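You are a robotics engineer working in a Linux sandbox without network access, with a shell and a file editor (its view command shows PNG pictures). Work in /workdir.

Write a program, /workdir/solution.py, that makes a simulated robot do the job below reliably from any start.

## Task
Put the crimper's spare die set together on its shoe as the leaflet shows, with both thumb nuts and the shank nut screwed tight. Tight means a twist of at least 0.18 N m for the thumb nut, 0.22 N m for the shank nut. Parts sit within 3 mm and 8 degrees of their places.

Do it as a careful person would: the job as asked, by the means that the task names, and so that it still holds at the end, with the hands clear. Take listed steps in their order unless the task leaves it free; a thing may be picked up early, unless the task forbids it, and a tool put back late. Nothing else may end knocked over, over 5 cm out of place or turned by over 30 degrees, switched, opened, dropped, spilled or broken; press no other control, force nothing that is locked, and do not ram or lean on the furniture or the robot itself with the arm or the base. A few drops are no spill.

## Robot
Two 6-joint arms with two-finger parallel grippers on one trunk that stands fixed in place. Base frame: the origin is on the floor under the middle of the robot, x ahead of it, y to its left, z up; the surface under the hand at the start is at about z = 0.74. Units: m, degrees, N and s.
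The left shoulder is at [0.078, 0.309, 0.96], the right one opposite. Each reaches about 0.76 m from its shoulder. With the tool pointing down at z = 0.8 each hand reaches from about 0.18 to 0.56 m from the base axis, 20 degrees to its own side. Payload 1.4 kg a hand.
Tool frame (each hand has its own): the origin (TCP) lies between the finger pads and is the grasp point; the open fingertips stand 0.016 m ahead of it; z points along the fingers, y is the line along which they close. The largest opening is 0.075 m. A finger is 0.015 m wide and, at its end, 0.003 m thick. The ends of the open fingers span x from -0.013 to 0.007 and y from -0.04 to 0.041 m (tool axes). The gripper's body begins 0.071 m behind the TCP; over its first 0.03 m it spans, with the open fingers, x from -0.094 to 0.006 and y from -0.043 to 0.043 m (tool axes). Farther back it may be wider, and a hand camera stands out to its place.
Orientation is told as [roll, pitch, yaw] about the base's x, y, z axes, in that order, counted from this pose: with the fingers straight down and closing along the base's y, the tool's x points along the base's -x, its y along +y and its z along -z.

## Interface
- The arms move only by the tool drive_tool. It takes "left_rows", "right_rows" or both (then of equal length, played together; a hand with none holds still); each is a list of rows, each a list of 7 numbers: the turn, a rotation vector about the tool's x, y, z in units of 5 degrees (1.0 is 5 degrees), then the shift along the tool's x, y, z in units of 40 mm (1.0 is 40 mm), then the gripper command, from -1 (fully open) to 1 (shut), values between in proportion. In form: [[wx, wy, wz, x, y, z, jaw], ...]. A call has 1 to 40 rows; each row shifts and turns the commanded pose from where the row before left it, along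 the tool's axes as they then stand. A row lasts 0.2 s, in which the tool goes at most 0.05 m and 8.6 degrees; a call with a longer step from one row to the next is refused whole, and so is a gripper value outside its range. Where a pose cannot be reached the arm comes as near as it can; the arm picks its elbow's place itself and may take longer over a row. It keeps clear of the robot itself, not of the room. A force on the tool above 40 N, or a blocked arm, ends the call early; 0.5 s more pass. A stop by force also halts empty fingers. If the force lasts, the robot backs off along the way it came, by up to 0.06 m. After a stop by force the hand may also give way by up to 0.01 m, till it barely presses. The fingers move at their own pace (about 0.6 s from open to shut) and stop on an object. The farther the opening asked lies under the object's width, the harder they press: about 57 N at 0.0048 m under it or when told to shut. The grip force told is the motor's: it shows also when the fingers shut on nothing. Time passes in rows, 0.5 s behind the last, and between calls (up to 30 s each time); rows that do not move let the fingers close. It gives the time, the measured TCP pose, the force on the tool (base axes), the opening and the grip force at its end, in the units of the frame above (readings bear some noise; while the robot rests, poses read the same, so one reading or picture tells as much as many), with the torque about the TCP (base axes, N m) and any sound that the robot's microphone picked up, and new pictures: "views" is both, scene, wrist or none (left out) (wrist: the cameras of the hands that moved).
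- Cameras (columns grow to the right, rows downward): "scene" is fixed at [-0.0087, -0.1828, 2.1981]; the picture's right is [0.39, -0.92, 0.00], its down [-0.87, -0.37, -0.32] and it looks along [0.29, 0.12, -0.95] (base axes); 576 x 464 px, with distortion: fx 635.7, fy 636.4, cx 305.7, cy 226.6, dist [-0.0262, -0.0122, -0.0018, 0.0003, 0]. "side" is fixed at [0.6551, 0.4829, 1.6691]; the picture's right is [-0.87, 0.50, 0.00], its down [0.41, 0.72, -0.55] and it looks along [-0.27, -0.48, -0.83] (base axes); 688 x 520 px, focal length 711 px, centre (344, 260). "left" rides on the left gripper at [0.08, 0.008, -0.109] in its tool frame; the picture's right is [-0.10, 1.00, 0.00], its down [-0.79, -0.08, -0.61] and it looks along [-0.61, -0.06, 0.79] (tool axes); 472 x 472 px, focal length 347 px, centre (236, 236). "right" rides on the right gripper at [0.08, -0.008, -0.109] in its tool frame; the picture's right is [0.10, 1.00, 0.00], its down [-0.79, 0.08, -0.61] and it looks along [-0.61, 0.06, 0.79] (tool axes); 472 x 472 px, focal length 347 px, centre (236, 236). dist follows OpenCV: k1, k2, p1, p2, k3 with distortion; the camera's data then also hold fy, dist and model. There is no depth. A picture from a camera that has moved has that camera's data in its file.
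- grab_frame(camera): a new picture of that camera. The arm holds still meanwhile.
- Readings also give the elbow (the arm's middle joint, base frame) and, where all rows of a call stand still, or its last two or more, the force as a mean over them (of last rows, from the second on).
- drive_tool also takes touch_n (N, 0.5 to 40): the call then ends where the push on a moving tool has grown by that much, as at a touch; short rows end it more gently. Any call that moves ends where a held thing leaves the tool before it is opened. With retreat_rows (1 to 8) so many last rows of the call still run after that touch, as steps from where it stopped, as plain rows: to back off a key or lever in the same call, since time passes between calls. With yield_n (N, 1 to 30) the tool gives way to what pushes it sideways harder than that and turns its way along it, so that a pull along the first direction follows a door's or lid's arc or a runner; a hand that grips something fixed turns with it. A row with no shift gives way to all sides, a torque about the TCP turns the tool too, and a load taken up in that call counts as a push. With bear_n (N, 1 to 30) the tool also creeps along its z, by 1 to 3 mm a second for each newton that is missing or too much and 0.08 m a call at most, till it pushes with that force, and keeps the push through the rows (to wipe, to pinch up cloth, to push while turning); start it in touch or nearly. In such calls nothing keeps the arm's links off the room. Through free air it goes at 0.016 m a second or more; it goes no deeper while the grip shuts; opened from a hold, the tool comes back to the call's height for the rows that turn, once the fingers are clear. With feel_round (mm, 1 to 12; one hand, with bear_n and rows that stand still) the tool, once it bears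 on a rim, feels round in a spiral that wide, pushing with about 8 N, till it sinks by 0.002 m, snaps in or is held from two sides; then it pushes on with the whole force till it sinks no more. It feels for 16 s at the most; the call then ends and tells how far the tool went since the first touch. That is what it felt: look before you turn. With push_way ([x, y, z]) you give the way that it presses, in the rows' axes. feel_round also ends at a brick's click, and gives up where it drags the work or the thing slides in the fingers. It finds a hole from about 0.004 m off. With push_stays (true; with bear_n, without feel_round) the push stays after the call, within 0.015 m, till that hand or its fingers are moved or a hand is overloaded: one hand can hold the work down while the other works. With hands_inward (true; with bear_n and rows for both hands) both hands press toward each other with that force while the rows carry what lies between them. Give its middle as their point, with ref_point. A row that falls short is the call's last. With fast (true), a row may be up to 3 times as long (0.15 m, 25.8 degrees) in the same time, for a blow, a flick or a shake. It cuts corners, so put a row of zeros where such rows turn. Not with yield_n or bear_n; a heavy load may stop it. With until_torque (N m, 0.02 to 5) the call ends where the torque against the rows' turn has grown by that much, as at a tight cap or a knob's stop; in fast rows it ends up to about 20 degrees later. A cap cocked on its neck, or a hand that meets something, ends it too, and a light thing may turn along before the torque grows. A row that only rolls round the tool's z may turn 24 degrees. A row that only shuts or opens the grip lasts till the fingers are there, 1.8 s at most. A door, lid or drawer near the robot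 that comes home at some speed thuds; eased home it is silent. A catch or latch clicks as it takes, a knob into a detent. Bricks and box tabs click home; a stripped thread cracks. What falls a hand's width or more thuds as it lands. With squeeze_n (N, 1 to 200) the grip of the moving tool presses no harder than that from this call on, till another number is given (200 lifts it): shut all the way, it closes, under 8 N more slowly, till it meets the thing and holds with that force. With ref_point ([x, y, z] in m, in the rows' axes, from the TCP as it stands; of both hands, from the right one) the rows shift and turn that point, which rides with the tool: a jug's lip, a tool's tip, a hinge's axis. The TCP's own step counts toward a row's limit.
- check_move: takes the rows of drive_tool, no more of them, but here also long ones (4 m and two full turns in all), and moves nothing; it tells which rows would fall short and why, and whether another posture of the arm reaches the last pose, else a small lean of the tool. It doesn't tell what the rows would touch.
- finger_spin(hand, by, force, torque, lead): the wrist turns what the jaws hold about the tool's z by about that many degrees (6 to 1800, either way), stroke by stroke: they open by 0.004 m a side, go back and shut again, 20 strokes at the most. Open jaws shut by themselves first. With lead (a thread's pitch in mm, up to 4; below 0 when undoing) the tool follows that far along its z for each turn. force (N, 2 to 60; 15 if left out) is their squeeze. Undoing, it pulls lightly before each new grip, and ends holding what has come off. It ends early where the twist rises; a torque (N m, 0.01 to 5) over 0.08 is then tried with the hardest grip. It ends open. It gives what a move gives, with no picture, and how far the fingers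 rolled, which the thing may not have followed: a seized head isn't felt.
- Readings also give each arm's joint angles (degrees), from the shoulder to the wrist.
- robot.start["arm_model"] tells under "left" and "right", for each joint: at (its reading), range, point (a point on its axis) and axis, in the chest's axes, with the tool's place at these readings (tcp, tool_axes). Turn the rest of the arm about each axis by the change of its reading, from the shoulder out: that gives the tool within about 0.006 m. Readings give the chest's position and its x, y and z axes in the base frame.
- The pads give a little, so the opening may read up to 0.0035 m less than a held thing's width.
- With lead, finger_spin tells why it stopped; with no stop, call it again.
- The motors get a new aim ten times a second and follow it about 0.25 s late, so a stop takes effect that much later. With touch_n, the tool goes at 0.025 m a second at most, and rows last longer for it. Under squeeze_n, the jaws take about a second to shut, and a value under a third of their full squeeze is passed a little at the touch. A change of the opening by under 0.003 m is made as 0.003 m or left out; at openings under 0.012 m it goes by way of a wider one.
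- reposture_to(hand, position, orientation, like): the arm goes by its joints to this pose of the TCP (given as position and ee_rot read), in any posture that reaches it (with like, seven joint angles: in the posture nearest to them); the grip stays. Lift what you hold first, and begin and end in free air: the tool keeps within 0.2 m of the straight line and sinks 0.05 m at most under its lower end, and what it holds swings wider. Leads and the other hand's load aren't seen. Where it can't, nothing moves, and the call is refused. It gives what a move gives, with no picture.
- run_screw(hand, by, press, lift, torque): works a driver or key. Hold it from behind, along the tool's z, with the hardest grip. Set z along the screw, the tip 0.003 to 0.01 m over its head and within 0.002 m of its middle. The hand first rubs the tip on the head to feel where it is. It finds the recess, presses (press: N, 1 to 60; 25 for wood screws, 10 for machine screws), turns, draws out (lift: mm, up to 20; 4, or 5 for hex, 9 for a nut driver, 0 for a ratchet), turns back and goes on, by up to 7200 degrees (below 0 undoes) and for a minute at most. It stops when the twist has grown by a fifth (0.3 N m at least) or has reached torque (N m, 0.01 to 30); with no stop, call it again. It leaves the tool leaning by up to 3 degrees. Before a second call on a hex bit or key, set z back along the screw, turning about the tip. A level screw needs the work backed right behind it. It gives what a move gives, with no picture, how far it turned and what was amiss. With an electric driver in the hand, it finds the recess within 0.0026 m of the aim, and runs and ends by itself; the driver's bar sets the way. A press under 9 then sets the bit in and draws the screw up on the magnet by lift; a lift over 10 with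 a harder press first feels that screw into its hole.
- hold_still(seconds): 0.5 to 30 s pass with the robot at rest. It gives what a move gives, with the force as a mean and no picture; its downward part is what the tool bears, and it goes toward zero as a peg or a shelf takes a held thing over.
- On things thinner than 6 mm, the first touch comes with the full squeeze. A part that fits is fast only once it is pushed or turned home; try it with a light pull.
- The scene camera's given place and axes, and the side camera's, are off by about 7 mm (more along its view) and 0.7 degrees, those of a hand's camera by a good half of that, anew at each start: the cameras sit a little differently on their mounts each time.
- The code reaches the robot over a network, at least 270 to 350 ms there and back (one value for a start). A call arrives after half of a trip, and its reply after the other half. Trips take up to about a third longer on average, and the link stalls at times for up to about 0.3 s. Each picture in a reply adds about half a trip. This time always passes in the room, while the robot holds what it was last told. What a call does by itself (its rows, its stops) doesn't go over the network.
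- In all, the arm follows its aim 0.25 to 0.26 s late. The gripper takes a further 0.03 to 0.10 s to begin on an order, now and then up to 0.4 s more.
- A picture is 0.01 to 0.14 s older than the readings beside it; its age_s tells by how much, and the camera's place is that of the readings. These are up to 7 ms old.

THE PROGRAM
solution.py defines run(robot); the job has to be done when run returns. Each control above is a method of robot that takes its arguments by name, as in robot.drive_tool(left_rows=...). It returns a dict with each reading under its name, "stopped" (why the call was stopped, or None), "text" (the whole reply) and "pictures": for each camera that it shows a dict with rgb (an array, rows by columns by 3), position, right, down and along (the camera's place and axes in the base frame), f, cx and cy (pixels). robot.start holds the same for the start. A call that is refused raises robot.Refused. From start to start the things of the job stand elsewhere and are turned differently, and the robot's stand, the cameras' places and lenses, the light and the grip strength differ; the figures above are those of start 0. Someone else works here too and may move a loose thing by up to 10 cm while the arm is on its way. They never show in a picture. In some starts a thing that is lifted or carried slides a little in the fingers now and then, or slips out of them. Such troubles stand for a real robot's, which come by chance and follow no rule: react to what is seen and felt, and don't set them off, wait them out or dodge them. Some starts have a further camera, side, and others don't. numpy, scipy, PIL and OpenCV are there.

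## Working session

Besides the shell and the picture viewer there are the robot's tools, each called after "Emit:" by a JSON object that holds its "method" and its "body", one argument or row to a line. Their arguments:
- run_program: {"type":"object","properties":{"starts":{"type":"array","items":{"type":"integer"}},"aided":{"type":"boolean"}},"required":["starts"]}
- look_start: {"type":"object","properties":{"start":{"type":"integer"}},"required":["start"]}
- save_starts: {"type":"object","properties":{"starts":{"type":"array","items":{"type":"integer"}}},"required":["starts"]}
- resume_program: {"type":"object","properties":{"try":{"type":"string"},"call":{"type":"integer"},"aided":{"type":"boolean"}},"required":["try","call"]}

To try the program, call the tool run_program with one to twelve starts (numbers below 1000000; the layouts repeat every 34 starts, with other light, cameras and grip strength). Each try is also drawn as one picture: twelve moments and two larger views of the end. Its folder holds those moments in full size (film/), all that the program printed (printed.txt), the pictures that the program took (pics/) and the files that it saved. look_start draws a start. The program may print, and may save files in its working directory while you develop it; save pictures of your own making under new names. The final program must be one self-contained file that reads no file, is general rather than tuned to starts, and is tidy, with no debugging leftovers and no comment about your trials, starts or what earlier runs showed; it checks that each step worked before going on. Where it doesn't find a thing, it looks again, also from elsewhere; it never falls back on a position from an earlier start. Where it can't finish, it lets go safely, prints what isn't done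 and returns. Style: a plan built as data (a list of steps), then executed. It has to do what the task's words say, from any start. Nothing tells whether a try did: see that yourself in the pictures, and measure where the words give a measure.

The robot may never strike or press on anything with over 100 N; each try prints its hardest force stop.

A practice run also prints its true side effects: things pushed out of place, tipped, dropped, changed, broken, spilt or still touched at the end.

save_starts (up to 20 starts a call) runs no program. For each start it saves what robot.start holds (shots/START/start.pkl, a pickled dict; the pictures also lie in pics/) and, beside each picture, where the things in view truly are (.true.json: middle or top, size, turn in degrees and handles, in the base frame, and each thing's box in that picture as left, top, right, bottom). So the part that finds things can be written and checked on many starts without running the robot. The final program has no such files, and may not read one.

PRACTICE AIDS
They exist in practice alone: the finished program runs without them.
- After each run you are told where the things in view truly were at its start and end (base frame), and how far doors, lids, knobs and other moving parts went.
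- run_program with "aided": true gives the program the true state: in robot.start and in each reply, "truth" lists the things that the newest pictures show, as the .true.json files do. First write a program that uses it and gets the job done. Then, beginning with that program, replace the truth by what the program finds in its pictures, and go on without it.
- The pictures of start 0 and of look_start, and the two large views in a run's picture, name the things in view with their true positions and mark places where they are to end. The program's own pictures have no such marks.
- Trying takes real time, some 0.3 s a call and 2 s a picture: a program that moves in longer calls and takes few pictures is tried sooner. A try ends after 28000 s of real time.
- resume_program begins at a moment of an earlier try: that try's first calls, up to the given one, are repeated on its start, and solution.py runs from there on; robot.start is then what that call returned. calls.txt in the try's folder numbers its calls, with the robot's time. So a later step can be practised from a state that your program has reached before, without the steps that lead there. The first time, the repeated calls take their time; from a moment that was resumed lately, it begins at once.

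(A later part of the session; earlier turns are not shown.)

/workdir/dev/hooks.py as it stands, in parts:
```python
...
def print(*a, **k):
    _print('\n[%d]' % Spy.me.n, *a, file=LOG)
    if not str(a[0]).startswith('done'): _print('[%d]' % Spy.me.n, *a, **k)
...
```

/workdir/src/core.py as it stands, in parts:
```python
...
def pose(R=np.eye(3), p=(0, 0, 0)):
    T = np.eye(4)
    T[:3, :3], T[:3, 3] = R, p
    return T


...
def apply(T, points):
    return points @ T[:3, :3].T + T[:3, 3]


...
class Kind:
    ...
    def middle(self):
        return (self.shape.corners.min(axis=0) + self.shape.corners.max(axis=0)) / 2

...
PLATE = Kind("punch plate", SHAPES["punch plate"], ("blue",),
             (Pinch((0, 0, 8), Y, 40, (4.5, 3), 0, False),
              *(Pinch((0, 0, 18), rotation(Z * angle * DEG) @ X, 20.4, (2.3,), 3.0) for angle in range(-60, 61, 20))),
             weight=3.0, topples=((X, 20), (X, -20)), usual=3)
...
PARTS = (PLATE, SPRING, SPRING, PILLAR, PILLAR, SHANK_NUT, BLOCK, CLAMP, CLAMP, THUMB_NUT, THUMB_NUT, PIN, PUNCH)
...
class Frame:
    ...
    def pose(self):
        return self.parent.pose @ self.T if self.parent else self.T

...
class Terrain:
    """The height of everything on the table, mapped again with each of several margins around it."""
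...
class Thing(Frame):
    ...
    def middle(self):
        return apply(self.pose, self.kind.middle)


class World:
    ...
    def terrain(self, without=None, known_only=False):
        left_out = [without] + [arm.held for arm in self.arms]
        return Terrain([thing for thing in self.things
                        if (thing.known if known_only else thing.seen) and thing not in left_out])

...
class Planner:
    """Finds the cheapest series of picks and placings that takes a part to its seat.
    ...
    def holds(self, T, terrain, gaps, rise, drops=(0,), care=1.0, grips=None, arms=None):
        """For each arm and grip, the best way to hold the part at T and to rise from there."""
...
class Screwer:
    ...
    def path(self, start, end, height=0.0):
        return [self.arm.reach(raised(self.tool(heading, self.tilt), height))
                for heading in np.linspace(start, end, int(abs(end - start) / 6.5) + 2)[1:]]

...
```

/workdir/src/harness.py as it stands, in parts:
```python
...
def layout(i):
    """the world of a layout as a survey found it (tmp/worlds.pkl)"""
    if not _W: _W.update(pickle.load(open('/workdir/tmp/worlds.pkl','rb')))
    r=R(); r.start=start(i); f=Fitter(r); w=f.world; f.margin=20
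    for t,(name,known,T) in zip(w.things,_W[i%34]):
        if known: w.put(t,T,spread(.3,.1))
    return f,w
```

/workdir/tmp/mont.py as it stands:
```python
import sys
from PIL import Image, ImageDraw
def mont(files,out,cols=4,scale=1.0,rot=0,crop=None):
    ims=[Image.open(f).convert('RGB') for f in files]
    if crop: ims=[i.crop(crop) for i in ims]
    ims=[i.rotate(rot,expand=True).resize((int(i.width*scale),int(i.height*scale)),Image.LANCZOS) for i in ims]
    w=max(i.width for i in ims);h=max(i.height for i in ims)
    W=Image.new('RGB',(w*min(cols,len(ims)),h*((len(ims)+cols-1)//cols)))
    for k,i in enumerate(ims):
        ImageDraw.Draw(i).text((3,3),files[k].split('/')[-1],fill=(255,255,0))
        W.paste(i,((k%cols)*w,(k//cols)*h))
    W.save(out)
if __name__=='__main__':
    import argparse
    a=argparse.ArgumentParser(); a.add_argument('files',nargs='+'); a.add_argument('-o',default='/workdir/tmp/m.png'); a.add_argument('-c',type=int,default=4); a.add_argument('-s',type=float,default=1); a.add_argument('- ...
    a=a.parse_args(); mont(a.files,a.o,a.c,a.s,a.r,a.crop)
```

```bash
cd /workdir && cat parts/70_planner.py parts/75_routes.py parts/78_scout.py
```

```text
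# ------------------------------------------------------------------ planning

@dataclass(eq=False)
class Seat:
    """A place for a part: at T in the frame of a thing.

    The part is clear of everything entry mm above it and counts as in below sunk mm.  It may be let go
    at the heights in drops, and has to be centred to within play mm.
    """
    on: Thing
    T: np.ndarray
    entry: float = 0.0
    sunk: float = np.inf
    drops: tuple = (0,)
    play: float = 2.0

    @property
    def pose(self):
        return self.on.pose @ self.T


@dataclass
class Hold:
    """One way for an arm to have a part in its fingers at one place; turn is one of the part's symmetries."""
    cost: float
    arm: Arm
    grip: Grip
    turn: np.ndarray
    opening: float
    drop: float


class Planner:
    """Finds the cheapest series of picks and placings that takes a part to its seat.

    After failed tries the costs are blurred, so that other ways get their turn.
    """

    CRAMPED = {2: 2.5, 3: 1.2, 5: 0.4, 8: 0.1}
    REGRIP = 3.0
    SPOTS = ((0.34, 0.0), (0.36, -0.22), (0.36, 0.22))

    def __init__(self, world, part, failures=0):
        self.world, self.part, self.kind = world, part, part.kind
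        self.terrain = world.terrain(without=part)
        self.blur, self.random = min(failures, 3), np.random.default_rng(failures)

    @staticmethod
    def strain(arm, q):
        """What it costs to work near the end of a joint's range or with a straight elbow."""
        reading = arm.joints.reading_for(q)
        slack = np.minimum(reading - JOINT_LOW, JOINT_HIGH - reading) / DEG
        return (np.maximum(0, 1 - slack / (12, 12, 34, 10, 12, 15)) ** 2).sum() * 8

    def holds(self, T, terrain, gaps, rise, drops=(0,), care=1.0, grips=None, arms=None):
        """For each arm and grip, the best way to hold the part at T and to rise from there."""
        tries = {}
        for part, grip in itertools.product(self.kind.equivalents(T), grips or self.kind.grips):
            tool = part @ grip.T
            tilt = np.arctan2(-tool[2, 0], -tool[2, 2]) / DEG
            if -45 < tilt < 72 and abs(tool[2, 1]) < 0.6:
                for arm in arms or self.world.arms:
                    q = arm.solve(tool, 3)
                    if q is not None:
                        cost = care * ((tilt - 5) / 40) ** 2 + self.strain(arm, q) + 0.1 * q[5] ** 2 + grip.cost / 2
                        tries.setdefault((arm, grip), []).append((cost + self.blur * self.random.random(), part))
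        holds = {}
        for (arm, grip), entries in tries.items():
            best = None
            for (cost, part), drop in itertools.product(sorted(entries, key=lambda entry: entry[0]), drops):
                cost += 0.1 * drop
                risen = None if best and cost >= best.cost else arm.solve(raised(part @ grip.T, rise), 3)
                if risen is None:
                    continue
                cost += 0.25 * self.strain(arm, risen)
                q = arm.solve(raised(part @ grip.T, drop))
                for spare in gaps if q is not None else ():
                    opening = (grip.pinch.width + 2 * spare) * MM
                    room = terrain.room(arm.side, q, hand_at(opening))
                    total = cost + self.CRAMPED.get(room, 0) + 0.1 * (gaps[0] - spare)
                    if room and (not best or total < best.cost):
                        best = Hold(total, arm, grip, invert(T) @ part, opening, drop)
            if best:
                holds[arm, grip] = best
        return holds

    def free_seats(self):
        """Poses in which the part could be laid down on free table."""
        shoe = self.world.shoe.pose
        x, y = np.mgrid[-0.4:0.4:0.01, -0.17:0.05:0.01]
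        points = apply(shoe, np.c_[x.ravel(), y.ravel(), np.zeros(x.size)])
        crowding = sum(self.terrain.height(points + offset * reach, 32) > TABLE + MM
                       for offset in BALL[BALL[:, 2] == 0] for reach in (0.005, 0.04, 0.07))
        skin = self.kind.shape.points
        for spot in self.SPOTS:
            place = points[np.argmin(np.linalg.norm(points[:, :2] - spot, axis=1) + 0.02 * crowding)]
            for rest in self.kind.rests[:2 if self.kind.round else 1]:
                alike = self.kind.round and abs(rest[2, 2]) > 0.95
                for yaw in range(0, 1 if alike else 360 if self.kind.round else 180, 30):
                    T = shifted(*place) @ turned(Z, yaw) @ rest
                    if self.terrain.height(apply(T, skin), 12).max() < TABLE + MM:
                        yield Seat(self.world.shoe, invert(shoe) @ T)

    def placings(self, seat, **choice):
        return self.holds(seat.pose, self.terrain, (8, 5, 3), seat.entry + 30, seat.drops, 2 if seat.entry else 1, **choice)

    def placing(self, arm, seat):
        """The seat and the hold for the part as it now sits in the fingers; free table if seat cannot be reached."""
        grips = [Grip(invert(self.part.T), arm.pinch, 0.0)]
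        for seats in ([seat] if seat else [], self.free_seats()):
            options = [(each, hold) for each in seats for hold in self.placings(each, grips=grips, arms=[arm]).values()]
            if options:
                return min(options, key=lambda option: option[1].cost)
        raise Trouble(f"no place to put the {self.kind.name} down")

    def first_transfer(self, goal):
        """The first pick of the best series to goal (to any free place without one), and where it leads."""
        picks = self.holds(self.part.pose, self.world.terrain(), (9, 5.5, 3.5), 45)
        last = self.placings(goal) if goal else {}
        queue, order = [], itertools.count()

        def extend(cost, picks, seat, places, first):
            keys = [key for key in picks if key in places]
            if keys:
                key = min(keys, key=lambda key: picks[key].cost + places[key].cost)
                heapq.heappush(queue, (cost + picks[key].cost + places[key].cost, next(order), seat,
                                       first or (picks[key], seat)))

        extend(0.0, picks, goal, last, None)
        if queue and queue[0][0] < min(hold.cost for hold in picks.values()) + self.REGRIP + 1:
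            return queue[0][3]
        stops = {seat: self.placings(seat) for seat in self.free_seats()} if picks else {}
        for seat, places in stops.items():
            extend(self.REGRIP, picks, seat, places, None)
        while queue:
            cost, _, seat, first = heapq.heappop(queue)
            if seat is goal or not goal:
                return first
            if seat in stops:
                picks = stops.pop(seat)
                extend(cost, picks, goal, last, first)
                for other, places in stops.items():
                    extend(cost + self.REGRIP, picks, other, places, first)
        raise Blocked(f"no way to take the {self.kind.name} to its place")


# ------------------------------------------------------------------ getting about

def load_points(arm):
    """The hand as it is now, with what it holds."""
    points = hand_at(max(arm.opening, arm.width))
    return np.vstack([points, apply(arm.held.T, arm.held.shape.points)]) if arm.held else points


def route(arm, terrain, goal, margin, floor):
    """Joint angles that lead the arm to goal: straight up out of the things, across, and straight down."""
    points = load_points(arm)

    def room(q):
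        return terrain.room(arm.side, q, points, floor)

    def climb(q):
        steps, start = [q], forward(arm.side, q)
        while room(steps[-1]) < margin and len(steps) < 10:
            higher = arm.solve(raised(start, 15 * len(steps)))
            if higher is None:
                break
            steps.append(higher)
        return steps

    def least_room(a, b):
        return min(room(q) for q in np.linspace(a, b, int(max(abs(b - a)) / (2 * DEG)) + 2))

    up, down = climb(arm.wanted), climb(goal)[::-1]
    a, b = up[-1], down[0]
    needed = min(margin * 0.6, room(a), room(b))
    detours = np.random.default_rng(0).normal(size=(150, 6)) * (12, 15, 15, 15, 0, 0) * DEG
    vias = [a + share * (b - a) + detour - np.array([0, 8, 0, 0, 0, 0]) * DEG
            for share, detour in zip(itertools.cycle((0.2, 0.5, 0.8)), detours)]
    vias = [via for via in vias if arm.solve(forward(arm.side, via)) is not None]
    if least_room(a, b) >= needed:
        return up[1:] + down
    for via in sorted(vias, key=lambda via: length((via - a)[:4]) + length((via - b)[:4])):
        if room(via) >= needed and least_room(a, via) >= needed and least_room(via, b) >= needed:
            return up[1:] + [via] + down
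    raise Trouble(f"no free way for the {arm.side} arm")


def viewpoint(terrain, target, arms, distances, margin, floor, avoid):
    """An arm and its joint angles from which its camera sees target well, unlike from the poses in avoid."""
    sight = np.array([-np.sin(19 * DEG), 0, np.cos(19 * DEG)])
    options = []
    for arm in arms:
        outward = np.arctan2(*(target - ARM_BASE[arm.side])[1::-1]) / DEG
        for turn, tilt, distance in itertools.product(range(-90, 91, 30), range(-15, 46, 10), distances):
            R = tool_axes(outward + turn, tilt)
            T = pose(R, target - R @ (arm.camera.T[:3, 3] + distance * sight))
            q = arm.solve(T, 3)
            if q is not None:
                alike = sum(max(0.0, 1 - length(gap(T, U)[3:]) / (50 * DEG)) for U in avoid)
                cost = (tilt / 35) ** 2 + (turn / 90) ** 2 + 12 * distance + 0.3 * length(q - arm.wanted) + 4 * alike
                options.append((cost, arm, q, apply(T, arm.camera.T[:3, 3])))
    points = hand_at(Arm.OPEN)
    for _, arm, q, eye in sorted(options, key=lambda option: option[0]):
        line = np.linspace(target, eye, 60)
        line = line[np.linalg.norm(line - target, axis=1) > 0.035]
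        if terrain.room(arm.side, q, points, floor) >= margin and terrain.clearance(line) >= 3:
            return arm, q
    raise Trouble("no place to look from")


class Scout:
    """Moves the arms about and looks for things."""

    NEAR = (0.2, 0.25, 0.31, 0.38, 0.45)

    def __init__(self, robot):
        self.world = World(robot)
        self.busy, self.margin = list(self.world.arms), 32

    @property
    def floor(self):
        """An empty hand travels above the parts, in case one of them is not where it was."""
        return TABLE + (0.12 if self.world.missing(PARTS) else 0.055)

    def follow(self, arm, q):
        if not arm.held:
            arm.make_sure()
        arm.trim = np.zeros(6)
        arm.move(route(arm, self.world.terrain(), q, self.margin, 0.0 if arm.held else self.floor))

    def park(self, besides=None):
        for arm in [arm for arm in self.busy if arm is not besides]:
            self.follow(arm, np.array([80 if arm.side == "left" else -80, 0, 100, 76, 0, 0]) * DEG)
            self.busy.remove(arm)

    def travel(self, arm, q):
        """Go to q through free air, with the other arm out of the way."""
        self.park(besides=arm)
        self.busy = [arm]
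        self.follow(arm, q)

    def view(self, target, arms=None, distances=NEAR, avoid=()):
        """Look at a point from close by; gives the finder for that picture and the tool's pose."""
        arm, q = viewpoint(self.world.terrain(), target, arms or self.world.arms, distances, self.margin, self.floor, avoid)
        self.travel(arm, q)
        if arm.opening < Arm.OPEN:
            arm.drive(arm.fingers(Arm.OPEN) + arm.pause(3))
        return Finder(self.world, self.world.look(arm), arm.camera), arm.pose

    def lookouts(self):
        """Finders for pictures of the whole bench: from the scene camera, then from each raised hand."""
        self.park()
        yield Finder(self.world, self.world.overview(), self.world.scene)
        for arm, tilt in itertools.product(self.world.arms, (35, 55)):
            inward = -1 if arm.side == "left" else 1
            self.travel(arm, arm.reach(pose(tool_axes(20 * inward, tilt), (0.36, -0.15 * inward, 1.08))))
            yield Finder(self.world, arm.picture(), arm.camera)

    def survey(self):
        """Find the shoe and what else is fixed, and let each arm learn its errors on the shoe."""
        world = self.world
        for finder in self.lookouts():
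            finder.discover([SHOE], 0.6)
            if world.shoe.known:
                finder.discover([LEAFLET], 0.45)
                finder.discover_large()
            if not world.missing([SHOE, LEAFLET]):
                break
        if not world.shoe.known:
            raise Trouble("the shoe is not to be seen")
        for arm in world.arms:
            earlier = []
            while len(earlier) < 2 or len(earlier) < 5 and not (arm.calibrated and world.shoe.match):
                earlier.append(self.view(world.shoe.middle, [arm], self.NEAR[1 if earlier else 2:], earlier)[1])
            if not (arm.calibrated and world.shoe.match):
                raise Trouble(f"the {arm.side} hand's camera does not make out the shoe")
        self.margin = 20

    def places_to_search(self, effort):
        """Where the missing parts were, what the scene camera cannot explain, and at last the whole bench."""
        world = self.world
        yield from [thing.middle for thing in world.missing(PARTS) if thing.seen]
        self.park()
        leads = Finder(world, world.overview(), world.scene, effort > 0).leads()
        yield from sorted(leads, key=lambda place: place[1])
        yield from [holder.middle + 0.04 * Z for holder in world.known([HOLDER]) if world.missing([PILLAR])]
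        if effort > 1:
            for x, y in itertools.product(np.arange(-0.6, 0.61, 0.12), np.arange(-0.15, 0.3, 0.1)):
                yield apply(world.shoe.pose, np.array([x, y, 0.015]))

    def explained(self, place):
        return any(np.linalg.norm((apply(thing.pose, thing.shape.points) - place)[:, :2], axis=1).min() < 5 * MM
                   for thing in self.world.known([REST, *PARTS]))

    def search(self, needed):
        """Look about until every part is known, from new sides and less strictly in each round.

        A part that cannot be found is not looked for again until its kind is needed.
        """
        world, earlier = self.world, []

        def sought():
            return [part for part in world.missing(PARTS) if part.kind is needed or not part.given_up]

        for effort, trust in enumerate((0.6, 0.55, 0.51)):
            looked, places = [], self.places_to_search(effort)
            while sought() and (place := next(places, None)) is not None:
                if effort == 0 and self.explained(place) or any(length(place - other) < 0.03 for other in looked):
                    continue
                looked.append(place)
                try:
                    finder, tool = self.view(place, avoid=[T for where, T in earlier if length(where - place) < 0.05])
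                except Trouble:
                    continue
                earlier.append((place, tool))
                finder.thorough = effort > 0 or any(part.seen for part in sought())
                finder.discover_large()
                finder.discover_pillars()
                finder.discover(PARTS, trust)
        for part in sought():
            part.given_up = True

    def inspect(self, part):
        """Make sure of a part from close by; one that fits poorly is forgotten, to be found afresh."""
        earlier = []
        while part.known and len(earlier) < 3:
            earlier.append(self.view(part.middle, avoid=earlier)[1])
            if part.match and part.match.support > 0.62 - 0.04 * len(earlier):
                return
        part.known = False
        raise Trouble(f"the {part.kind.name} is not where it was")
```

```bash
cd /workdir && cat parts/80_worker.py parts/85_screwing.py parts/90_plan.py
```

```text
# ------------------------------------------------------------------ handling

class Worker(Scout):
    """Picks parts up and puts them down."""

    SWING = np.array([0.04, 0, 0, 0, 0.04, 0.06]) * DEG

    @staticmethod
    def rise(arm, mm, pace=0.4):
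        """Go straight up as far as the arm reaches."""
        T = forward(arm.side, arm.wanted)
        path = (arm.solve(raised(T, height), 0) for height in np.linspace(0, mm, int(mm / 12) + 2)[1:])
        arm.move(list(itertools.takewhile(lambda q: q is not None, path)), pace)

    def glide(self, arm, target, height, within, sight):
        """Come down to height mm above target(), on a slant so that no joint has to turn back, and centre there."""
        def stage(above):
            return arm.reach(raised(target(), height + above)) - self.SWING * above

        arm.move([stage(20), stage(13)], 0.5, 0.6)
        sight()
        arm.move([stage(6)], 0.4, 0.5)
        arm.move([stage(0)], 0.4)
        sight()
        self.centre(arm, target, within)

    @staticmethod
    def centre(arm, target, within):
        for _ in range(4):
            miss = (apply(target(), arm.tip) - apply(arm.pose, arm.tip))[:2]
            if length(miss) < within * MM:
                break
            arm.inch(miss)

    @staticmethod
    def descend(arm, target, height):
        """Bring the open fingers from height mm above target() down to it."""
        arm.move([arm.reach(raised(target(), each)) for each in np.linspace(height, 2, 3)[1:]], 0.4)
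        for _ in range(4):
            left = gap(arm.pose, target())[2] / MM
            if abs(left) < 1.2:
                break
            arm.move([arm.reach(raised(forward(arm.side, arm.wanted), -np.clip(left, -3, 3)))], 0.4)

    def pick(self, part, hold):
        arm, world, planned = hold.arm, self.world, part.pose
        in_part = hold.turn @ hold.grip.T

        def target():
            return part.pose @ in_part

        def sight():
            world.look(arm)
            step = gap(part.pose, planned)
            if not part.match or length(step[:3]) > 15 * MM or length(step[3:]) > 12 * DEG:
                raise Trouble(f"the {part.kind.name} is not where it was")

        fingertips = apply(target(), hand_at(hold.opening))[:, 2].min()
        clear = (apply(part.pose, part.shape.corners)[:, 2].max() - fingertips) / MM + 3
        spare = (hold.opening / MM - hold.grip.pinch.width) / 2
        self.travel(arm, arm.reach(raised(target(), clear + 30)))
        arm.opening = hold.opening
        sight()
        self.glide(arm, target, clear, min(spare / 3, 1.5), sight)
        self.descend(arm, target, clear)
        part.T = part.T @ hold.turn
        self.grasp(arm, part, hold.grip.pinch)
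        self.rise(arm, 40)
        self.check_hold(arm)

    def grasp(self, arm, part, pinch):
        """Shut the fingers on a part, which squares it up between them."""
        arm.pinch, spare = pinch, arm.opening
        arm.drive(arm.relax() + arm.pause() + arm.fingers(0.0) + arm.pause(2), squeeze_n=200)
        if not arm.gripping or arm.width / MM > pinch.width + 2:
            arm.drive(arm.fingers(spare) + arm.pause(2))
            raise Trouble(f"the {part.kind.name} is not between the fingers")
        T = invert(arm.pose) @ part.pose
        centre = np.array(pinch.centre) * MM
        across = np.cross(Y, np.cross(T[:3, 2], Y)) if pinch.round else Y
        now = T[:3, 2] if pinch.round else T[:3, :3] @ pinch.axis
        R = rotation(np.cross(now, across / length(across))) @ T[:3, :3]
        T = pose(R, apply(T, centre) * (1, 0, 1) - R @ centre)
        self.world.filter.attach(part, arm.joints, T, recast(spread((0.8, 0.3, 0.8), (1, 2, 1)), lever=-R @ centre))
        arm.held = part

    def check_hold(self, arm):
        """Look how the part sits in the fingers."""
        for _ in range(2):
            if arm.gripping:
                self.world.look(arm)
                if arm.held.match:
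                    return
        raise Trouble(f"the {arm.held.kind.name} has slipped")

    def release(self, arm, opening):
        part, rows = arm.held, arm.relax()
        self.world.put(part, part.pose, spread(1.5, 2))
        arm.held = None
        arm.drive(rows + arm.fingers(opening) + arm.pause(2))

    @staticmethod
    def stir(arm, T, radius, push):
        """Rows that circle once about T, pressing lightly."""
        angles = np.linspace(0, 2.5 * np.pi, 11)
        circle = [shifted(*(radius * MM * np.array([np.cos(a), np.sin(a)]))) @ T for a in angles] if radius else []
        return arm.rows([arm.reach(U) for U in [T, *circle, T]], 0.3, push) + arm.pause()

    def work_in(self, arm, target, lowest, radii):
        """Press the held part down to lowest mm above target(), stirring it where it sticks; gives its height."""
        def height():
            return gap(arm.pose, target())[2] / MM

        for radius in radii:
            before = np.inf
            while lowest + 1 < height() < before - 1.5:
                before = height()
                arm.drive(self.stir(arm, raised(target(), max(before - 7, lowest - 3)), radius, 1.0))
                dev('in', radius, height())
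        return height()

    def place(self, seat, hold):
        """Bring the held part over its seat and down into it, and let go."""
        arm, part = hold.arm, hold.arm.held

        def target():
            return seat.pose @ hold.turn @ invert(part.T)

        self.travel(arm, arm.reach(raised(target(), seat.entry + 27)))
        self.check_hold(arm)
        for _ in range(5):
            self.glide(arm, target, seat.entry + 3.5, seat.play, lambda: self.check_hold(arm))
            dev('over', gap(arm.pose, target()) / U6)
            height = self.work_in(arm, target, hold.drop, (0, 2, 3.5) if seat.entry else (0, 0))
            if height < max(seat.sunk, hold.drop + 1):
                break
            arm.drive(arm.relax())
            self.rise(arm, seat.entry + 16 - height)
        else:
            raise Trouble(f"the {part.kind.name} does not go in")
        self.release(arm, hold.opening)
        if seat.entry:
            self.world.put(part, seat.pose @ hold.turn, spread((0.7, 0.7, 4), (1.5, 1.5, 3)))
        self.rise(arm, 40)
        self.world.look(arm)

    def transfer(self, part, goal, failures):
        """Take a part to goal, or to the next stop on its way there."""
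        self.inspect(part)
        planner = Planner(self.world, part, failures)
        hold, seat = planner.first_transfer(goal)
        dev_plan(self, part, hold, seat is goal)
        self.pick(part, hold)
        seat, hold = planner.placing(hold.arm, seat)
        dev_plan(self, part, hold, seat is goal)
        self.place(seat, hold)

    def set_down(self, arm):
        """Lower what the arm holds onto free table by touch, however it sits in the fingers."""
        part = arm.held
        seat, hold = Planner(self.world, part).placing(arm, None)
        T = seat.pose @ hold.turn @ invert(part.T)
        self.travel(arm, arm.reach(raised(T, 30)))
        self.work_in(arm, lambda: T, -10, (0, 0))
        self.release(arm, hold.opening)
        part.known = False

    def recover(self):
        """Get the hands empty and up, after whatever went wrong."""
        for arm in list(self.busy):
            arm.drive(arm.relax() + arm.pause())
            if arm.held and arm.width > 2 * MM:
                self.set_down(arm)
            elif arm.held:
                below = arm.held.pose
                self.world.put(arm.held, raised(below, (TABLE - below[2, 3]) / MM), spread(30, 30))
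                arm.held.known, arm.held = False, None
            elif arm.opening < arm.width - 2 * MM:
                arm.drive(arm.fingers(arm.width + 12 * MM) + arm.pause(2))
            self.rise(arm, 40)


# ------------------------------------------------------------------ screwing

class Screwer:
    """Turns a nut that stands on its thread, stroke by stroke, about the upright through it."""

    OVERLAP, SPARE, LIFT = {"thumb nut": (14, 6.5), "shank nut": (23, 11)}, 6, 10

    def __init__(self, worker, nut, seat):
        self.worker, self.world, self.nut, self.seat = worker, worker.world, nut, seat
        self.pinch = nut.kind.pinches[0]
        self.opening = (self.pinch.width + 2 * self.SPARE) * MM
        self.arm, self.tilt, self.first, self.last = self._best_sweep()

    def tool(self, heading, tilt):
        top, overlap = self.OVERLAP[self.nut.kind.name]
        R = tool_axes(heading, tilt)
        return pose(R, self.nut.pose[:3, 3] + (Z * (top - overlap) - R @ (tilt / 15, 0, FINGERTIP)) * MM)

    def _best_sweep(self):
        """The arm, tilt and headings that give long strokes without much tilt."""
        terrain, hand, sweeps = self.world.terrain(without=self.nut), hand_at(self.opening), []
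        for arm, tilt in itertools.product(self.world.arms, range(0, 51, 10)):
            def works(heading):
                qs = [arm.solve(raised(self.tool(heading, tilt), height), 5) for height in (6, -4, 30)]
                return (all(q is not None and Planner.strain(arm, q) < 2 for q in qs)
                        and terrain.room(arm.side, qs[0], hand) >= 3)

            for possible, run in itertools.groupby(range(150, -151, -10), works):
                headings = list(run)
                if possible:
                    extra = max(0, headings[0] - headings[-1] - 160) / 2
                    first, last = headings[0] - extra, headings[-1] + extra
                    sweeps.append((first - last - 1.2 * tilt, arm, tilt, first, last))
        best = max(sweeps, key=lambda sweep: sweep[0], default=None)
        if best is None or best[3] - best[4] < 20:
            raise Trouble(f"no room to turn the {self.nut.kind.name}")
        return best[1:]

    def path(self, start, end, height=0.0):
        return [self.arm.reach(raised(self.tool(heading, self.tilt), height))
                for heading in np.linspace(start, end, int(abs(end - start) / 6.5) + 2)[1:]]

    def target(self):
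        return self.tool(self.first, self.tilt)

    def sight(self):
        self.world.filter.loosen(self.nut, spread((0.05, 0.05, 0.5), 0.1))
        self.world.look(self.arm)

    @property
    def heading(self):
        across = self.arm.pose[:3, 1]
        return np.arctan2(-across[0], across[1]) / DEG

    @property
    def twist(self):
        """How hard the nut holds back, by the torque on the wrist's last joint."""
        along = self.arm.pose[:3, 2]
        return self.arm.reply[self.arm.side + "_wrist_torque"] @ along / along[2]

    def come_down(self, look):
        """Bring the open fingers down round the nut, at the first heading."""
        arm = self.arm
        arm.move([arm.reach(raised(self.target(), height)) for height in (12, 8)], 0.5, 0.6)
        if look:
            self.sight()
        self.worker.centre(arm, self.target, 2)
        self.worker.descend(arm, self.target, 8)
        miss = gap(arm.pose, self.target())[:3] / MM
        dev('\nz', gap(self.nut.pose, self.seat.pose)[2] / MM, 'take', miss)
        if length(miss[:2]) > 4.5 or miss[2] > 3:
            raise Trouble(f"the fingers do not get round the {self.nut.kind.name}")

    def grip(self):
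        return self.arm.relax() + self.arm.pause() + self.arm.fingers(0.0) + self.arm.pause(2)

    def check_grip(self):
        if not self.arm.gripping:
            raise Trouble(f"the fingers have come off the {self.nut.kind.name}")

    def stroke(self):
        """Grip and turn; tells whether the nut held back."""
        arm = self.arm
        stopped = arm.attempt(self.grip() + arm.rows(self.path(self.first, self.last), 1.0, 1.0) + arm.pause(),
                              squeeze_n=200, until_torque=0.2)
        dev('end', self.heading, arm.width / MM, gap(arm.pose, self.tool(self.heading, self.tilt))[:3] / MM, self.twist * 100)
        self.check_grip()
        return bool(stopped) or self.twist > 0.17

    def wring(self, torque):
        """Grip and turn by small steps; tells whether the nut held back with that torque."""
        arm = self.arm
        arm.drive(self.grip())
        start, strong = forward(arm.side, arm.wanted), 0
        about = shifted(*self.nut.pose[:3, 3])
        for angle in np.arange(2.5, min(self.first - self.last, 50), 2.5):
            self.check_grip()
            arm.drive(arm.rows([arm.reach(about @ turned(Z, -angle) @ invert(about) @ start)], 1.0, 1.0) + arm.pause(2))
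            dev('w', self.heading, self.twist * 100)
            strong = strong + 1 if self.twist > torque else 0
            if strong == 2:
                return True
        return False

    def let_go(self):
        arm, heading = self.arm, self.heading
        return arm.relax() + arm.pause() + arm.fingers(self.opening) + arm.pause() + arm.rows(self.path(heading, heading, 14))

    def tighten(self, torque):
        arm, sweep = self.arm, self.first - self.last
        dev('\nSCREW', arm.side, 'tilt', self.tilt, 'sweep', self.first, self.last)
        self.worker.travel(arm, arm.reach(raised(self.target(), 27)))
        arm.opening, arm.pinch = self.opening, self.pinch
        held_back = False
        for count in range(int(14 * 360 / sweep)):
            self.come_down(held_back or count % 2 == 0)
            if held_back and self.wring(torque):
                arm.drive(self.let_go())
                self.worker.rise(arm, 15)
                return self.sight()
            held_back = self.twist > 0.17 if held_back else self.stroke()
            arm.drive(self.let_go() + arm.rows(self.path(self.heading, self.first, 17)))
        raise Trouble(f"the {self.nut.kind.name} does not come tight")


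# ------------------------------------------------------------------ the job

@dataclass
class Step:
    """Seat a part at a point (mm) of the shoe or the plate, and screw it tight if a torque (N m) is given."""
    task: str
    part: Kind
    on: Kind
    at: tuple
    entry: float
    sunk: float
    drops: tuple = (0,)
    play: float = 1.0
    torque: float = 0.0


SIDES = (("left", -1), ("right", 1))
PLAN = [
    Step("die block in its pocket", BLOCK, SHOE, (0, DIE_LINE, 18), entry=6, sunk=2.5, play=0.7),
    *(Step(f"clamp on the {side} stud", CLAMP, SHOE, (sign * STUD_OFFSET, DIE_LINE, 24), entry=19, sunk=12, drops=(0, 8))
      for side, sign in SIDES),
    *(Step(f"thumb nut tight on the {side} stud", THUMB_NUT, SHOE, (sign * STUD_OFFSET, DIE_LINE, 34),
           entry=9, sunk=6.5, drops=(4.5,), torque=0.36) for side, sign in SIDES),
    Step("stop pin in the front hole", PIN, SHOE, (0, PIN_LINE, 11), entry=13, sunk=4, play=0.7),
    *(Step(f"pillar in the {side} hole", PILLAR, SHOE, (sign * PILLAR_OFFSET, DIE_LINE, 4), entry=20, sunk=4)
      for side, sign in SIDES),
    *(Step(f"spring over the {side} pillar", SPRING, SHOE, (sign * PILLAR_OFFSET, DIE_LINE, 24),
           entry=73, sunk=20, drops=(0, 10)) for side, sign in SIDES),
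    Step("punch plate on the pillars", PLATE, SHOE, (0, DIE_LINE, 69), entry=28, sunk=6),
    Step("punch through the boss", PUNCH, PLATE, (0, 0, -17), entry=37, sunk=5),
    Step("shank nut tight on the boss", SHANK_NUT, PLATE, (0, 0, 12), entry=18, sunk=9, drops=(6,), torque=0.42),
]


class Fitter(Worker):
    """Carries out the steps of the plan."""

    TRIES = 12

    def sits(self, part, seat, above):
        """Whether a picture shows the part in its seat, at most above mm too high."""
        aside, height, angle = part.kind.miss(part.pose, seat.pose)
        if aside < 6 and abs(height) < 15 and not part.match:
            self.inspect(part)
            aside, height, angle = part.kind.miss(part.pose, seat.pose)
        dev('sits', aside, height, angle)
        return aside < 2.5 and -2.5 < height < above and angle < 7.5

    def clear_around(self, part, failures):
        """Move one of the loose parts next to this one out of the way."""
        others = [thing for thing in self.world.things
                  if thing.kind in PARTS and thing.known and not thing.seated and thing is not part]
        others.sort(key=lambda thing: np.linalg.norm(apply(thing.pose, thing.shape.points) - part.middle, axis=1).min())
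        if others:
            self.transfer(others[failures % min(2, len(others))], None, failures)

    def advance(self, step, seat, failures):
        """Bring a step one move nearer to its end; tells whether it is done."""
        self.search(step.part)
        parts = [part for part in self.world.all(step.part) if part.known and not part.seated]
        if not parts:
            raise Lost(f"the {step.part.name} is not to be found")
        part = min(parts, key=lambda part: length(part.middle - seat.pose[:3, 3]))
        if not self.sits(part, seat, step.sunk + 2 if step.torque else 2.5):
            try:
                self.transfer(part, seat, failures)
            except Blocked:
                self.clear_around(part, failures)
            return False
        if step.torque:
            Screwer(self, part, seat).tighten(step.torque)
            if not self.sits(part, seat, 2.5):
                raise Trouble(f"the {step.part.name} is tight but not down")
        part.seated = True
        return True

    def perform(self, step):
        seat = Seat(self.world.all(step.on)[0], shifted(*np.array(step.at) * MM), step.entry, step.sunk, step.drops, step.play)
        failures, trouble = 0, Trouble("it does not stay in its place")
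        for _ in range(self.TRIES):
            try:
                if failures:
                    self.recover()
                if self.advance(step, seat, failures):
                    return
            except Lost:
                raise
            except (Trouble, self.world.robot.Refused) as error:
                failures, trouble = failures + 1, error
                print(f"{step.task}: {error}")
        raise trouble


def run(robot):
    fitter, left = Fitter(robot), list(PLAN)
    try:
        fitter.survey()
        while left:
            fitter.perform(left[0])
            print("done:", left.pop(0).task)
    except (Trouble, robot.Refused) as error:
        print(f"Stopped, because {error}.  Not done: {'; '.join(step.task for step in left)}.")
    try:
        fitter.recover()
        fitter.park()
    except (Trouble, robot.Refused) as error:
        print(f"The hands could not be put away, because {error}.")
```

```bash
cd /workdir && cat tmp/p1.py tmp/p2.py src/harness.py dev/hooks.py dev/undo.py; cat tmp/lg.py tmp/ed.py build.py
```

```text
"""kinematic dry run of the whole plan"""
import sys,re; sys.path.insert(0,'/workdir/src')
from harness import *
import multiprocessing as mp
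def tilt(T): return np.arctan2(-T[2,0],-T[2,2])/DEG
def one(i):
    cv2.setNumThreads(1)
    f,w=layout(i); out=[]; t0=time.process_time()
    for step in PLAN:
        seat=Seat(w.all(step.on)[0],shifted(*np.array(step.at)*MM),step.entry,step.sunk,step.drops,step.play)
        part=min([p for p in w.all(step.part) if not p.seated],key=lambda p:length(p.middle-seat.pose[:3,3])); txt=''; bad=False
        for k in range(5):
            try:
                P=Planner(w,part); hold,to=P.first_transfer(seat)
            except Blocked:
                txt+=' BLOCKED at %s picks %d places %d'%(part.middle.round(3).tolist(),len(P.holds(part.pose,w.terrain(),(9,5.5,3.5),45)),len(P.placings(seat))); bad=True; break
            place=P.placings(to,grips=[hold.grip],arms=[hold.arm])[hold.arm,hold.grip]
            txt+=' %s %.0f/%.1f>%.0f/%.1f'%(hold.arm.side[0],tilt(part.pose@hold.turn@hold.grip.T),hold.cost,tilt(to.pose@place.turn@hold.grip.T),place.cost)
            bad|=max(hold.cost,place.cost)>6
            if to is seat: break
            w.put(part,to.pose,spread(.3,.1))
        w.put(part,seat.pose,spread(.3,.1)); part.seated=True
        if step.torque:
            try:
                s=Screwer(f,part,seat); txt+=' screw %s t%d %d'%(s.arm.side[0],s.tilt,s.first-s.last); bad|=s.first-s.last<70
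            except Trouble: txt+=' NOSCREW'; bad=True
        if bad or len(sys.argv)>1: out.append('   %s:%s'%(step.part.name,txt))
    return '%d shoe %s cpu %.0f\n'%(i,w.shoe.pose[:2,3].round(3).tolist(),time.process_time()-t0)+'\n'.join(out)
if __name__=='__main__':
    for r in mp.Pool(2).imap(one,[int(a) for a in sys.argv[1:]] or range(34)): print(r.rstrip())
"""dry run of single steps: args layout:kind"""
import sys,re; sys.path.insert(0,'/workdir/src')
from harness import *
import multiprocessing as mp
def tilt(T): return np.arctan2(-T[2,0],-T[2,2])/DEG
def chain_of(f,w,part,seat):
    txt=''; keep=part.pose
    for k in range(5):
        try: P=Planner(w,part); hold,to=P.first_transfer(seat)
        except Blocked:
            txt+=' BLOCKED at %s picks %d'%(part.middle.round(3).tolist(),len(P.holds(part.pose,w.terrain(),(9,5.5,3.5),45))); break
        place=P.placings(to,grips=[hold.grip],arms=[hold.arm])[hold.arm,hold.grip]
        txt+=' %s %.0f/%.1f>%.0f/%.1f%s'%(hold.arm.side[0],tilt(part.pose@hold.turn@hold.grip.T),hold.cost,tilt(to.pose@place.turn@hold.grip.T),place.cost,' w%.0f'%hold.grip.pinch.width if len(part.kind.pinches)>1 else '')
        if to is seat: break
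        w.put(part,to.pose,spread(.3,.1))
    w.put(part,keep,spread(.3,.1)); return txt
def one(arg):
    cv2.setNumThreads(1); i,name=arg.split(':'); i=int(i)
    f,w=layout(i); out=''; t0=time.process_time()
    for step in PLAN:
        seat=Seat(w.all(step.on)[0],shifted(*np.array(step.at)*MM),step.entry,step.sunk,step.drops,step.play)
        part=min([p for p in w.all(step.part) if not p.seated],key=lambda p:length(p.middle-seat.pose[:3,3]))
        if name in step.part.name and not (name=='punch' and step.part is PLATE):
            txt=chain_of(f,w,part,seat)
            if 'BLOCKED' in txt:
                f0,w0=layout(i); p0=w0.things[w.things.index(part)]
                txt+=' | at first: %d'%len(Planner(w0,p0).holds(p0.pose,w0.terrain(),(9,5.5,3.5),45))
                txt+=' alone: %d'%len(Planner(w0,p0).holds(p0.pose,Terrain([p0]),(9,5.5,3.5),45))
            out+=txt+';'
        w.put(part,seat.pose,spread(.3,.1)); part.seated=True
    return '%s cpu %.0f %s'%(arg,time.process_time()-t0,out)
if __name__=='__main__':
    for r in mp.Pool(2).imap(one,sys.argv[1:]): print(r.rstrip())
import sys, pickle, json, glob, time
sys.path.insert(0,'/workdir/src')
import core, runs, show
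from core import *
core.dev=core.dev_find=lambda *a,**k:None
NAMES={'die block':'die block','die clamp':'clamp','guide pillar':'pillar','die spring':'spring','strip stop pin':'stop pin','punch plate':'punch plate','curling punch':'punch','thumb nut':'thumb nut','shank nut':'shank nut','pin holder':'holder','die parts board':'board','plate rest':'rest','box of die springs':'carton','leaflet':'leaflet'}
class R: pass
_starts={}
def start(i):
    i%=34
    if i not in _starts: _starts[i]=pickle.load(open(f'/workdir/shots/{i}/start.pkl','rb'))
    return _starts[i]
def truth(i):
    out=[]
    for f in sorted(glob.glob(f'/workdir/shots/{i%34}/pics/*.true.json')):
        for t in json.load(open(f))['things']:
            if t['name'] in NAMES and not any(o['name']==NAMES[t['name']] and length(np.subtract(o['centre'],t['centre']))<0.003 for o in out):
                out.append(dict(t,name=NAMES[t['name']]))
    return out
def world(i,s=None,keep=lambda name:True):
    r=R(); r.start=start(i); w=World(r)
    if s is None: return w
    for t,(name,known,T,sup) in zip(w.things,s['things']):
        if known and keep(name): w.put(t,T,spread(.3,.1))
    w.filter.attach(w.scene,None,s['camera'],spread(.3,.05))
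    return w
RUNS19=[1,4,5,6,8,13,21,22,27,29,31,33]
KINDS={k.name:k for k in FIXTURES+PARTS}
_al={}
def aligned(i,run='019'):
    """truth moved into the run's own frame (rigid fit on board, holder)"""
    if (i,run) not in _al:
        S=runs.load('%s_%d'%(run,i)); s=S[max(S)]; tr=truth(i); A=[];B=[]
        for name,known,T,sup in s['things']:
            ts=[t for t in tr if t['name']==name]
            if known and ts and name in('board','holder','rest'): A.append(ts[0]['centre'][:2]); B.append(T[:2,3])
        A,B=np.array(A),np.array(B); a,b=A-A.mean(0),B-B.mean(0)
        th=np.arctan2((a[:,0]*b[:,1]-a[:,1]*b[:,0]).sum(),(a*b).sum()+1e-9); Rm=rotation(Z*th)[:2,:2]
        _al[i,run]=[dict(t,centre=[*(Rm@(t['centre'][:2]-A.mean(0))+B.mean(0)),t['centre'][2]]) for t in tr]
    return _al[i,run]
_W={}
def layout(i):
    """the world of a layout as a survey found it (tmp/worlds.pkl)"""
    if not _W: _W.update(pickle.load(open('/workdir/tmp/worlds.pkl','rb')))
    r=R(); r.start=start(i); f=Fitter(r); w=f.world; f.margin=20
    for t,(name,known,T) in zip(w.things,_W[i%34]):
        if known: w.put(t,T,spread(.3,.1))
    return f,w
# ---- development hooks (never part of the final program)
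import sys, pickle, time, traceback
sys.path.insert(0, '/workdir/src')
import show
np.set_printoptions(linewidth=220, suppress=True, precision=2)
LOG = open('dev.txt', 'w', buffering=1)
_print = print
def print(*a, **k):
    _print('\n[%d]' % Spy.me.n, *a, file=LOG)
    if not str(a[0]).startswith('done'): _print('[%d]' % Spy.me.n, *a, **k)
class Spy:
    def __init__(s, robot):
        Spy.me = s; s._r = robot; s.start = robot.start; s.Refused = robot.Refused; s.n = 0; s.t = 0; s.log = open('log.pkl', 'wb'); pickle.dump(('start', {}, {k: v for k, v in robot.start.items() if k != 'pictures'}), s.log)
    def __getattr__(s, name):
        f = getattr(s._r, name)
        def call(**kw):
            r = f(**kw); s.n += 1; s.t = r.get('t', s.t)
            pickle.dump((name, kw, {k: v for k, v in r.items() if k != 'pictures'}), s.log); s.log.flush()
            odd = {k: v for k, v in r.items() if k not in ('t', 'text', 'pictures', 'truth', 'taken', 'stopped') and not k.endswith(('_position', '_ee_rot', '_contact_force', '_wrist_torque', '_width', '_grip_force', 'joint angles', '_elbow', 'mean force', 'z of')) and not k.startswith(('chest', 'stop'))}
            if r.get('stopped') or odd: _print('\n   !! call', s.n, name, (r.get('stopped') or '')[:90], odd, file=LOG)
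            return r
        return call
SNAPS = []
def snapshot(world, picture, camera, side):
    back = invert(camera.pose); n = world.robot.n
    items = [(t.shape, back @ t.pose, (0, 255, 0) if t.match else (255, 0, 255) if t.known else (255, 0, 0), world.in_front_of(t.shape, back @ t.pose, camera, t)) for t in world.things if t.seen]
    im = show.draw(picture, items, 2, flip=side != 'scene', text='%d %s' % (n, side))
    cv2.imwrite('ov_%04d.jpg' % n, im[..., ::-1], [1, 80])
    snap = dict(n=n, side=side, camera=camera.pose, mount=camera.T, width=next((a.width for a in world.arms if a.side == side), 0), things=[(t.kind.name, t.known, t.pose, t.match.support if t.match else None) for t in world.things], seated=[t.seated for t in world.things], held=[t.parent not in (None, world.shoe) for t in world.things])
    with open('snaps.pkl', 'ab') as f: pickle.dump(snap, f)
_look = World.look
def look_and_draw(self, arm):
    before = [t.known for t in self.things]
    picture = _look(self, arm); snapshot(self, picture, arm.camera, arm.side)
    for t, k in zip(self.things, before):
        if k and not t.known: dev('\n[%d] FORGOT' % self.robot.n, t.kind.name)
    return picture
World.look = look_and_draw
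_discover = Finder.discover
def discover_and_draw(self, kinds, support):
    before = [t.known for t in self.world.things]; _discover(self, kinds, support)
    if before != [t.known for t in self.world.things]:
        snapshot(self.world, self.picture, self.camera, next((a.side for a in self.world.arms if a.camera is self.camera), 'scene'))
Finder.discover = discover_and_draw
U6 = np.repeat([MM, DEG], 3)
def dev(tag, *a):
    _print(tag, *[('%.1f' % x if isinstance(x, float) else np.round(x, 1) if isinstance(x, np.ndarray) else x) for x in a], end='; ', file=LOG)
def dev_find(finder, find, thing, trust):
    T = finder.camera.pose @ find.match.T
    if find.trust > trust - 0.07: _print('\n[%d] %s %s %.2f/%.2f at %s tilt %.0f' % (Spy.me.n, 'FOUND' if thing and find.trust > trust else 'weak ' if thing else 'extra', find.kind.name, find.trust, find.match.support, np.round(apply(T, find.kind.middle), 3).tolist(), np.degrees(np.arccos(np.clip(T[2, 2], -1, 1)))), end=' ', file=LOG)
def dev_plan(w, part, hold, direct):
    arm = hold.arm
    if arm.held: dev('\n[%d] place' % Spy.me.n, 'direct' if direct else 'via', 'cost', float(hold.cost), 'drop', hold.drop, 'width', arm.width / MM, 'slid', gap(part.T, w.nominal) / U6)
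    else:
        tool = part.pose @ hold.turn @ hold.grip.T; w.nominal = invert(hold.grip.T)
        dev('\n[%d] t=%d PICK' % (Spy.me.n, Spy.me.t), part.kind.name, arm.side, 'direct' if direct else 'via', 'tilt %.0f' % (np.arctan2(-tool[2, 0], -tool[2, 2]) / DEG), 'cost', float(hold.cost), 'opening', hold.opening / MM)
_run = run
PROFILE = False
cv2.setNumThreads(1)
def run(robot):
    import cProfile; t = time.process_time(); pr = cProfile.Profile() if PROFILE else None
    if pr: pr.enable()
    _run(Spy(robot)); _print('cpu %.0f' % (time.process_time() - t))
    if pr: pr.dump_stats('prof')

_tighten = Screwer.tighten
def tighten_and_probe(self, torque):
    _tighten(self, torque)
    arm = self.arm; first = self.first; self.first = (self.first + self.last) / 2
    arm.move(self.path(self.heading, self.first, 25)); self.come_down(True)
    arm.drive(self.grip()); start = forward(arm.side, arm.wanted); about = shifted(*self.nut.pose[:3, 3]); dev('\nUNDO', self.twist * 100)
    for angle in np.arange(1.5, 45, 1.5):
        arm.drive(arm.rows([arm.reach(about @ turned(Z, angle) @ invert(about) @ start)], 1.0, 1.0) + arm.pause(2)); dev('u', self.heading, self.twist * 100)
    arm.drive(self.let_go()); self.worker.rise(arm, 15); self.first = first
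    _tighten(self, torque)
Screwer.tighten = tighten_and_probe
import sys,re,glob
d=glob.glob('/workdir/runs/%s_start%s'%tuple(sys.argv[1].split('_')))[0]
t=open(d+'/dev.txt').read(); t=re.sub(r"\n   !! call \d+ \w+  \{'stops so far[^}]*\}\n",'',t); t=re.sub(r'\n+','\n',t); t=re.sub(r'\[ +','[',t); t=re.sub(r' +',' ',t)
t=re.sub(r'; the commanded pose[ a-z]*','',t).replace('(the readings are from after the stop)','')
t=re.sub(r"\n !! call (\d+) drive_tool stopped in row (\d+) \(\w+ hand\): the torque grew[^\n]*\n",r' T\2 ',t)
t=re.sub(r'; ([wu]) -?[\d.]+ (-?\d+)\.\d',r' \1\2',t)
a,b=(int(sys.argv[2]),int(sys.argv[3])) if len(sys.argv)>3 else (0,10**9); w=int(sys.argv[4]) if len(sys.argv)>4 else 400; n=0
skip=sys.argv[5] if len(sys.argv)>5 else None
for l in t.split('\n'):
    m=re.match(r'\[(\d+)\]| !! call (\d+)',l)
    if m: n=int(m.group(1) or m.group(2))
    if a<=n<=b and not (skip and re.match(skip,l)): print(l[:w])
def sub(f,a,b):
    f='/workdir/'+f if '/' in f else __import__('glob').glob('/workdir/parts/%s*'%f)[0]
    s=open(f).read(); assert s.count(a)==1,(f,s.count(a),a); open(f,'w').write(s.replace(a,b))
"""Joins parts/*.py into solution.py (and core.py for offline tests); an optional dev tail is appended to solution.py only."""
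import glob, sys
text = ''.join(open(f).read() for f in sorted(glob.glob('/workdir/parts/*.py')))
open('/workdir/src/core.py', 'w').write(text)
for tail in sys.argv[1:]:
    text += '\n\n' + open(tail).read()
open('/workdir/solution.py', 'w').write(text)
import builtins, symtable
top = symtable.symtable(text, 'solution.py', 'exec')
defined = {s.get_name() for s in top.get_symbols() if s.is_assigned() or s.is_imported() or s.is_namespace()} | set(dir(builtins))
used = set()
def walk(t):
    for s in t.get_symbols():
        if s.is_global() and s.is_referenced():
            used.add(s.get_name())
            if s.get_name() not in defined and not s.get_name().startswith('__'): print('UNDEFINED', s.get_name(), 'in', t.get_name())
    for c in t.get_children(): walk(c)
walk(top)
if len(sys.argv) == 1 and 'def run(' in text: print('unused:', sorted(defined - used - set(dir(builtins))))
```

View /workdir/start0/pics/000_side.png

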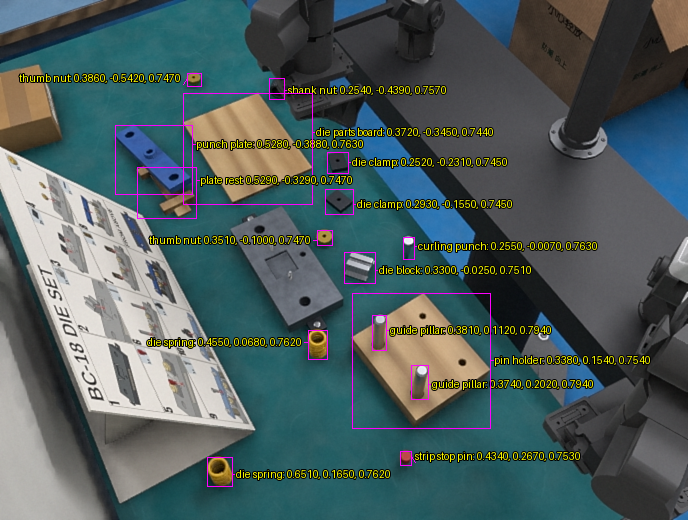

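```bash
cd /workdir && python build.py dev/hooks.py && cat > tmp/p3.py <<'EOF'
"""who blocks? args layout:kind"""
import sys,re; sys.path.insert(0,'/workdir/src')
from harness import *
import multiprocessing as mp
def one(arg):
    cv2.setNumThreads(1); i,name=arg.split(':'); i=int(i)
    f,w=layout(i); out=''
    for part in w.things:
        if name in part.kind.name and part.kind in PARTS and not (name=='punch' and part.kind is PLATE):
            P=Planner(w,part); n=len(P.holds(part.pose,w.terrain(),(9,5.5,3.5),45))
            out+='\n  %s at %s tilt %.0f: picks %d'%(part.kind.name,part.middle.round(3).tolist(),np.degrees(np.arccos(min(1,abs(part.pose[2,2])))),n)
            if not n:
                out+=' empty %d alone %d'%(len(P.holds(part.pose,Terrain([]),(9,5.5,3.5),45)),len(P.holds(part.pose,Terrain([part]),(9,5.5,3.5),45)))
                for t in w.things:
                    if t is not part and t.known and np.linalg.norm(apply(t.pose,t.shape.points)-part.middle,axis=1).min()<0.2:
                        h=P.holds(part.pose,w.terrain(without=t),(9,5.5,3.5),45)
                        if h: out+=' | w/o %s %s: %d (%.1f)'%(t.kind.name,t.middle[:2].round(2).tolist(),len(h),min(x.cost for x in h.values()))
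    return arg+out
if __name__=='__main__':
    for r in mp.Pool(2).imap(one,sys.argv[1:]): print(r.rstrip())
EOF
time python tmp/p3.py 1:thumb 3:thumb 17:clamp 19:clamp 26:shank 30:clamp 32:clamp 9:plate 21:plate 30:shank
```

```text
1:thumb
  thumb nut at [0.382, -0.199, 0.745] tilt 0: picks 0 empty 69 alone 69 | w/o board [0.39, -0.18]: 66 (0.7)
  thumb nut at [0.326, 0.136, 0.747] tilt 0: picks 129
3:thumb
  thumb nut at [0.746, -0.247, 0.746] tilt 0: picks 0 empty 5 alone 5 | w/o punch plate [0.62, -0.23]: 1 (9.6)
  thumb nut at [0.362, -0.038, 0.747] tilt 0: picks 144
17:clamp
  clamp at [0.674, -0.291, 0.745] tilt 0: picks 0 empty 9 alone 9 | w/o leaflet [0.68, -0.01]: 6 (2.4)
  clamp at [0.273, -0.243, 0.755] tilt 1: picks 115
19:clamp
  clamp at [0.278, -0.322, 0.75] tilt 6: picks 0 empty 122 alone 119 | w/o board [0.37, -0.25]: 119 (1.1)
  clamp at [0.287, 0.051, 0.745] tilt 0: picks 117
26:shank
  shank nut at [0.589, 0.118, 0.757] tilt 88: picks 0 empty 49 alone 46 | w/o shoe [0.52, 0.12]: 33 (6.7)
30:clamp
  clamp at [0.471, -0.372, 0.751] tilt 22: picks 52
  clamp at [0.721, -0.248, 0.744] tilt 0: picks 0 empty 2 alone 2 | w/o punch plate [0.6, -0.24]: 2 (4.3)
32:clamp
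  clamp at [0.63, -0.281, 0.745] tilt 0: picks 0 empty 14 alone 14 | w/o leaflet [0.68, -0.04]: 9 (2.0)
  clamp at [0.287, -0.132, 0.745] tilt 0: picks 98
9:plate
  punch plate at [0.595, -0.428, 0.759] tilt 29: picks 0 empty 37 alone 0
21:plate
  punch plate at [0.6, -0.169, 0.757] tilt 22: picks 0 empty 40 alone 0
30:shank
  shank nut at [0.545, -0.14, 0.755] tilt 66: picks 18
real	0m23.891s
user	0m42.499s
sys	0m0.741s
```

```bash
cd /workdir && ls shots/1/pics; python tmp/mont.py shots/1/pics/000_scene.png shots/3/pics/000_scene.png shots/17/pics/000_scene.png shots/19/pics/000_scene.png shots/26/pics/000_scene.png shots/30/pics/000_scene.png shots/32/pics/000_scene.png shots/9/pics/000_scene.png shots/21/pics/000_scene.png -c 3 -s 1.0 -o tmp/m.png
```

```text
000_left.json
000_left.png
000_left.true.json
000_right.json
000_right.png
000_right.true.json
000_scene.json
000_scene.png
000_scene.true.json
000_side.json
000_side.png
000_side.true.json
```

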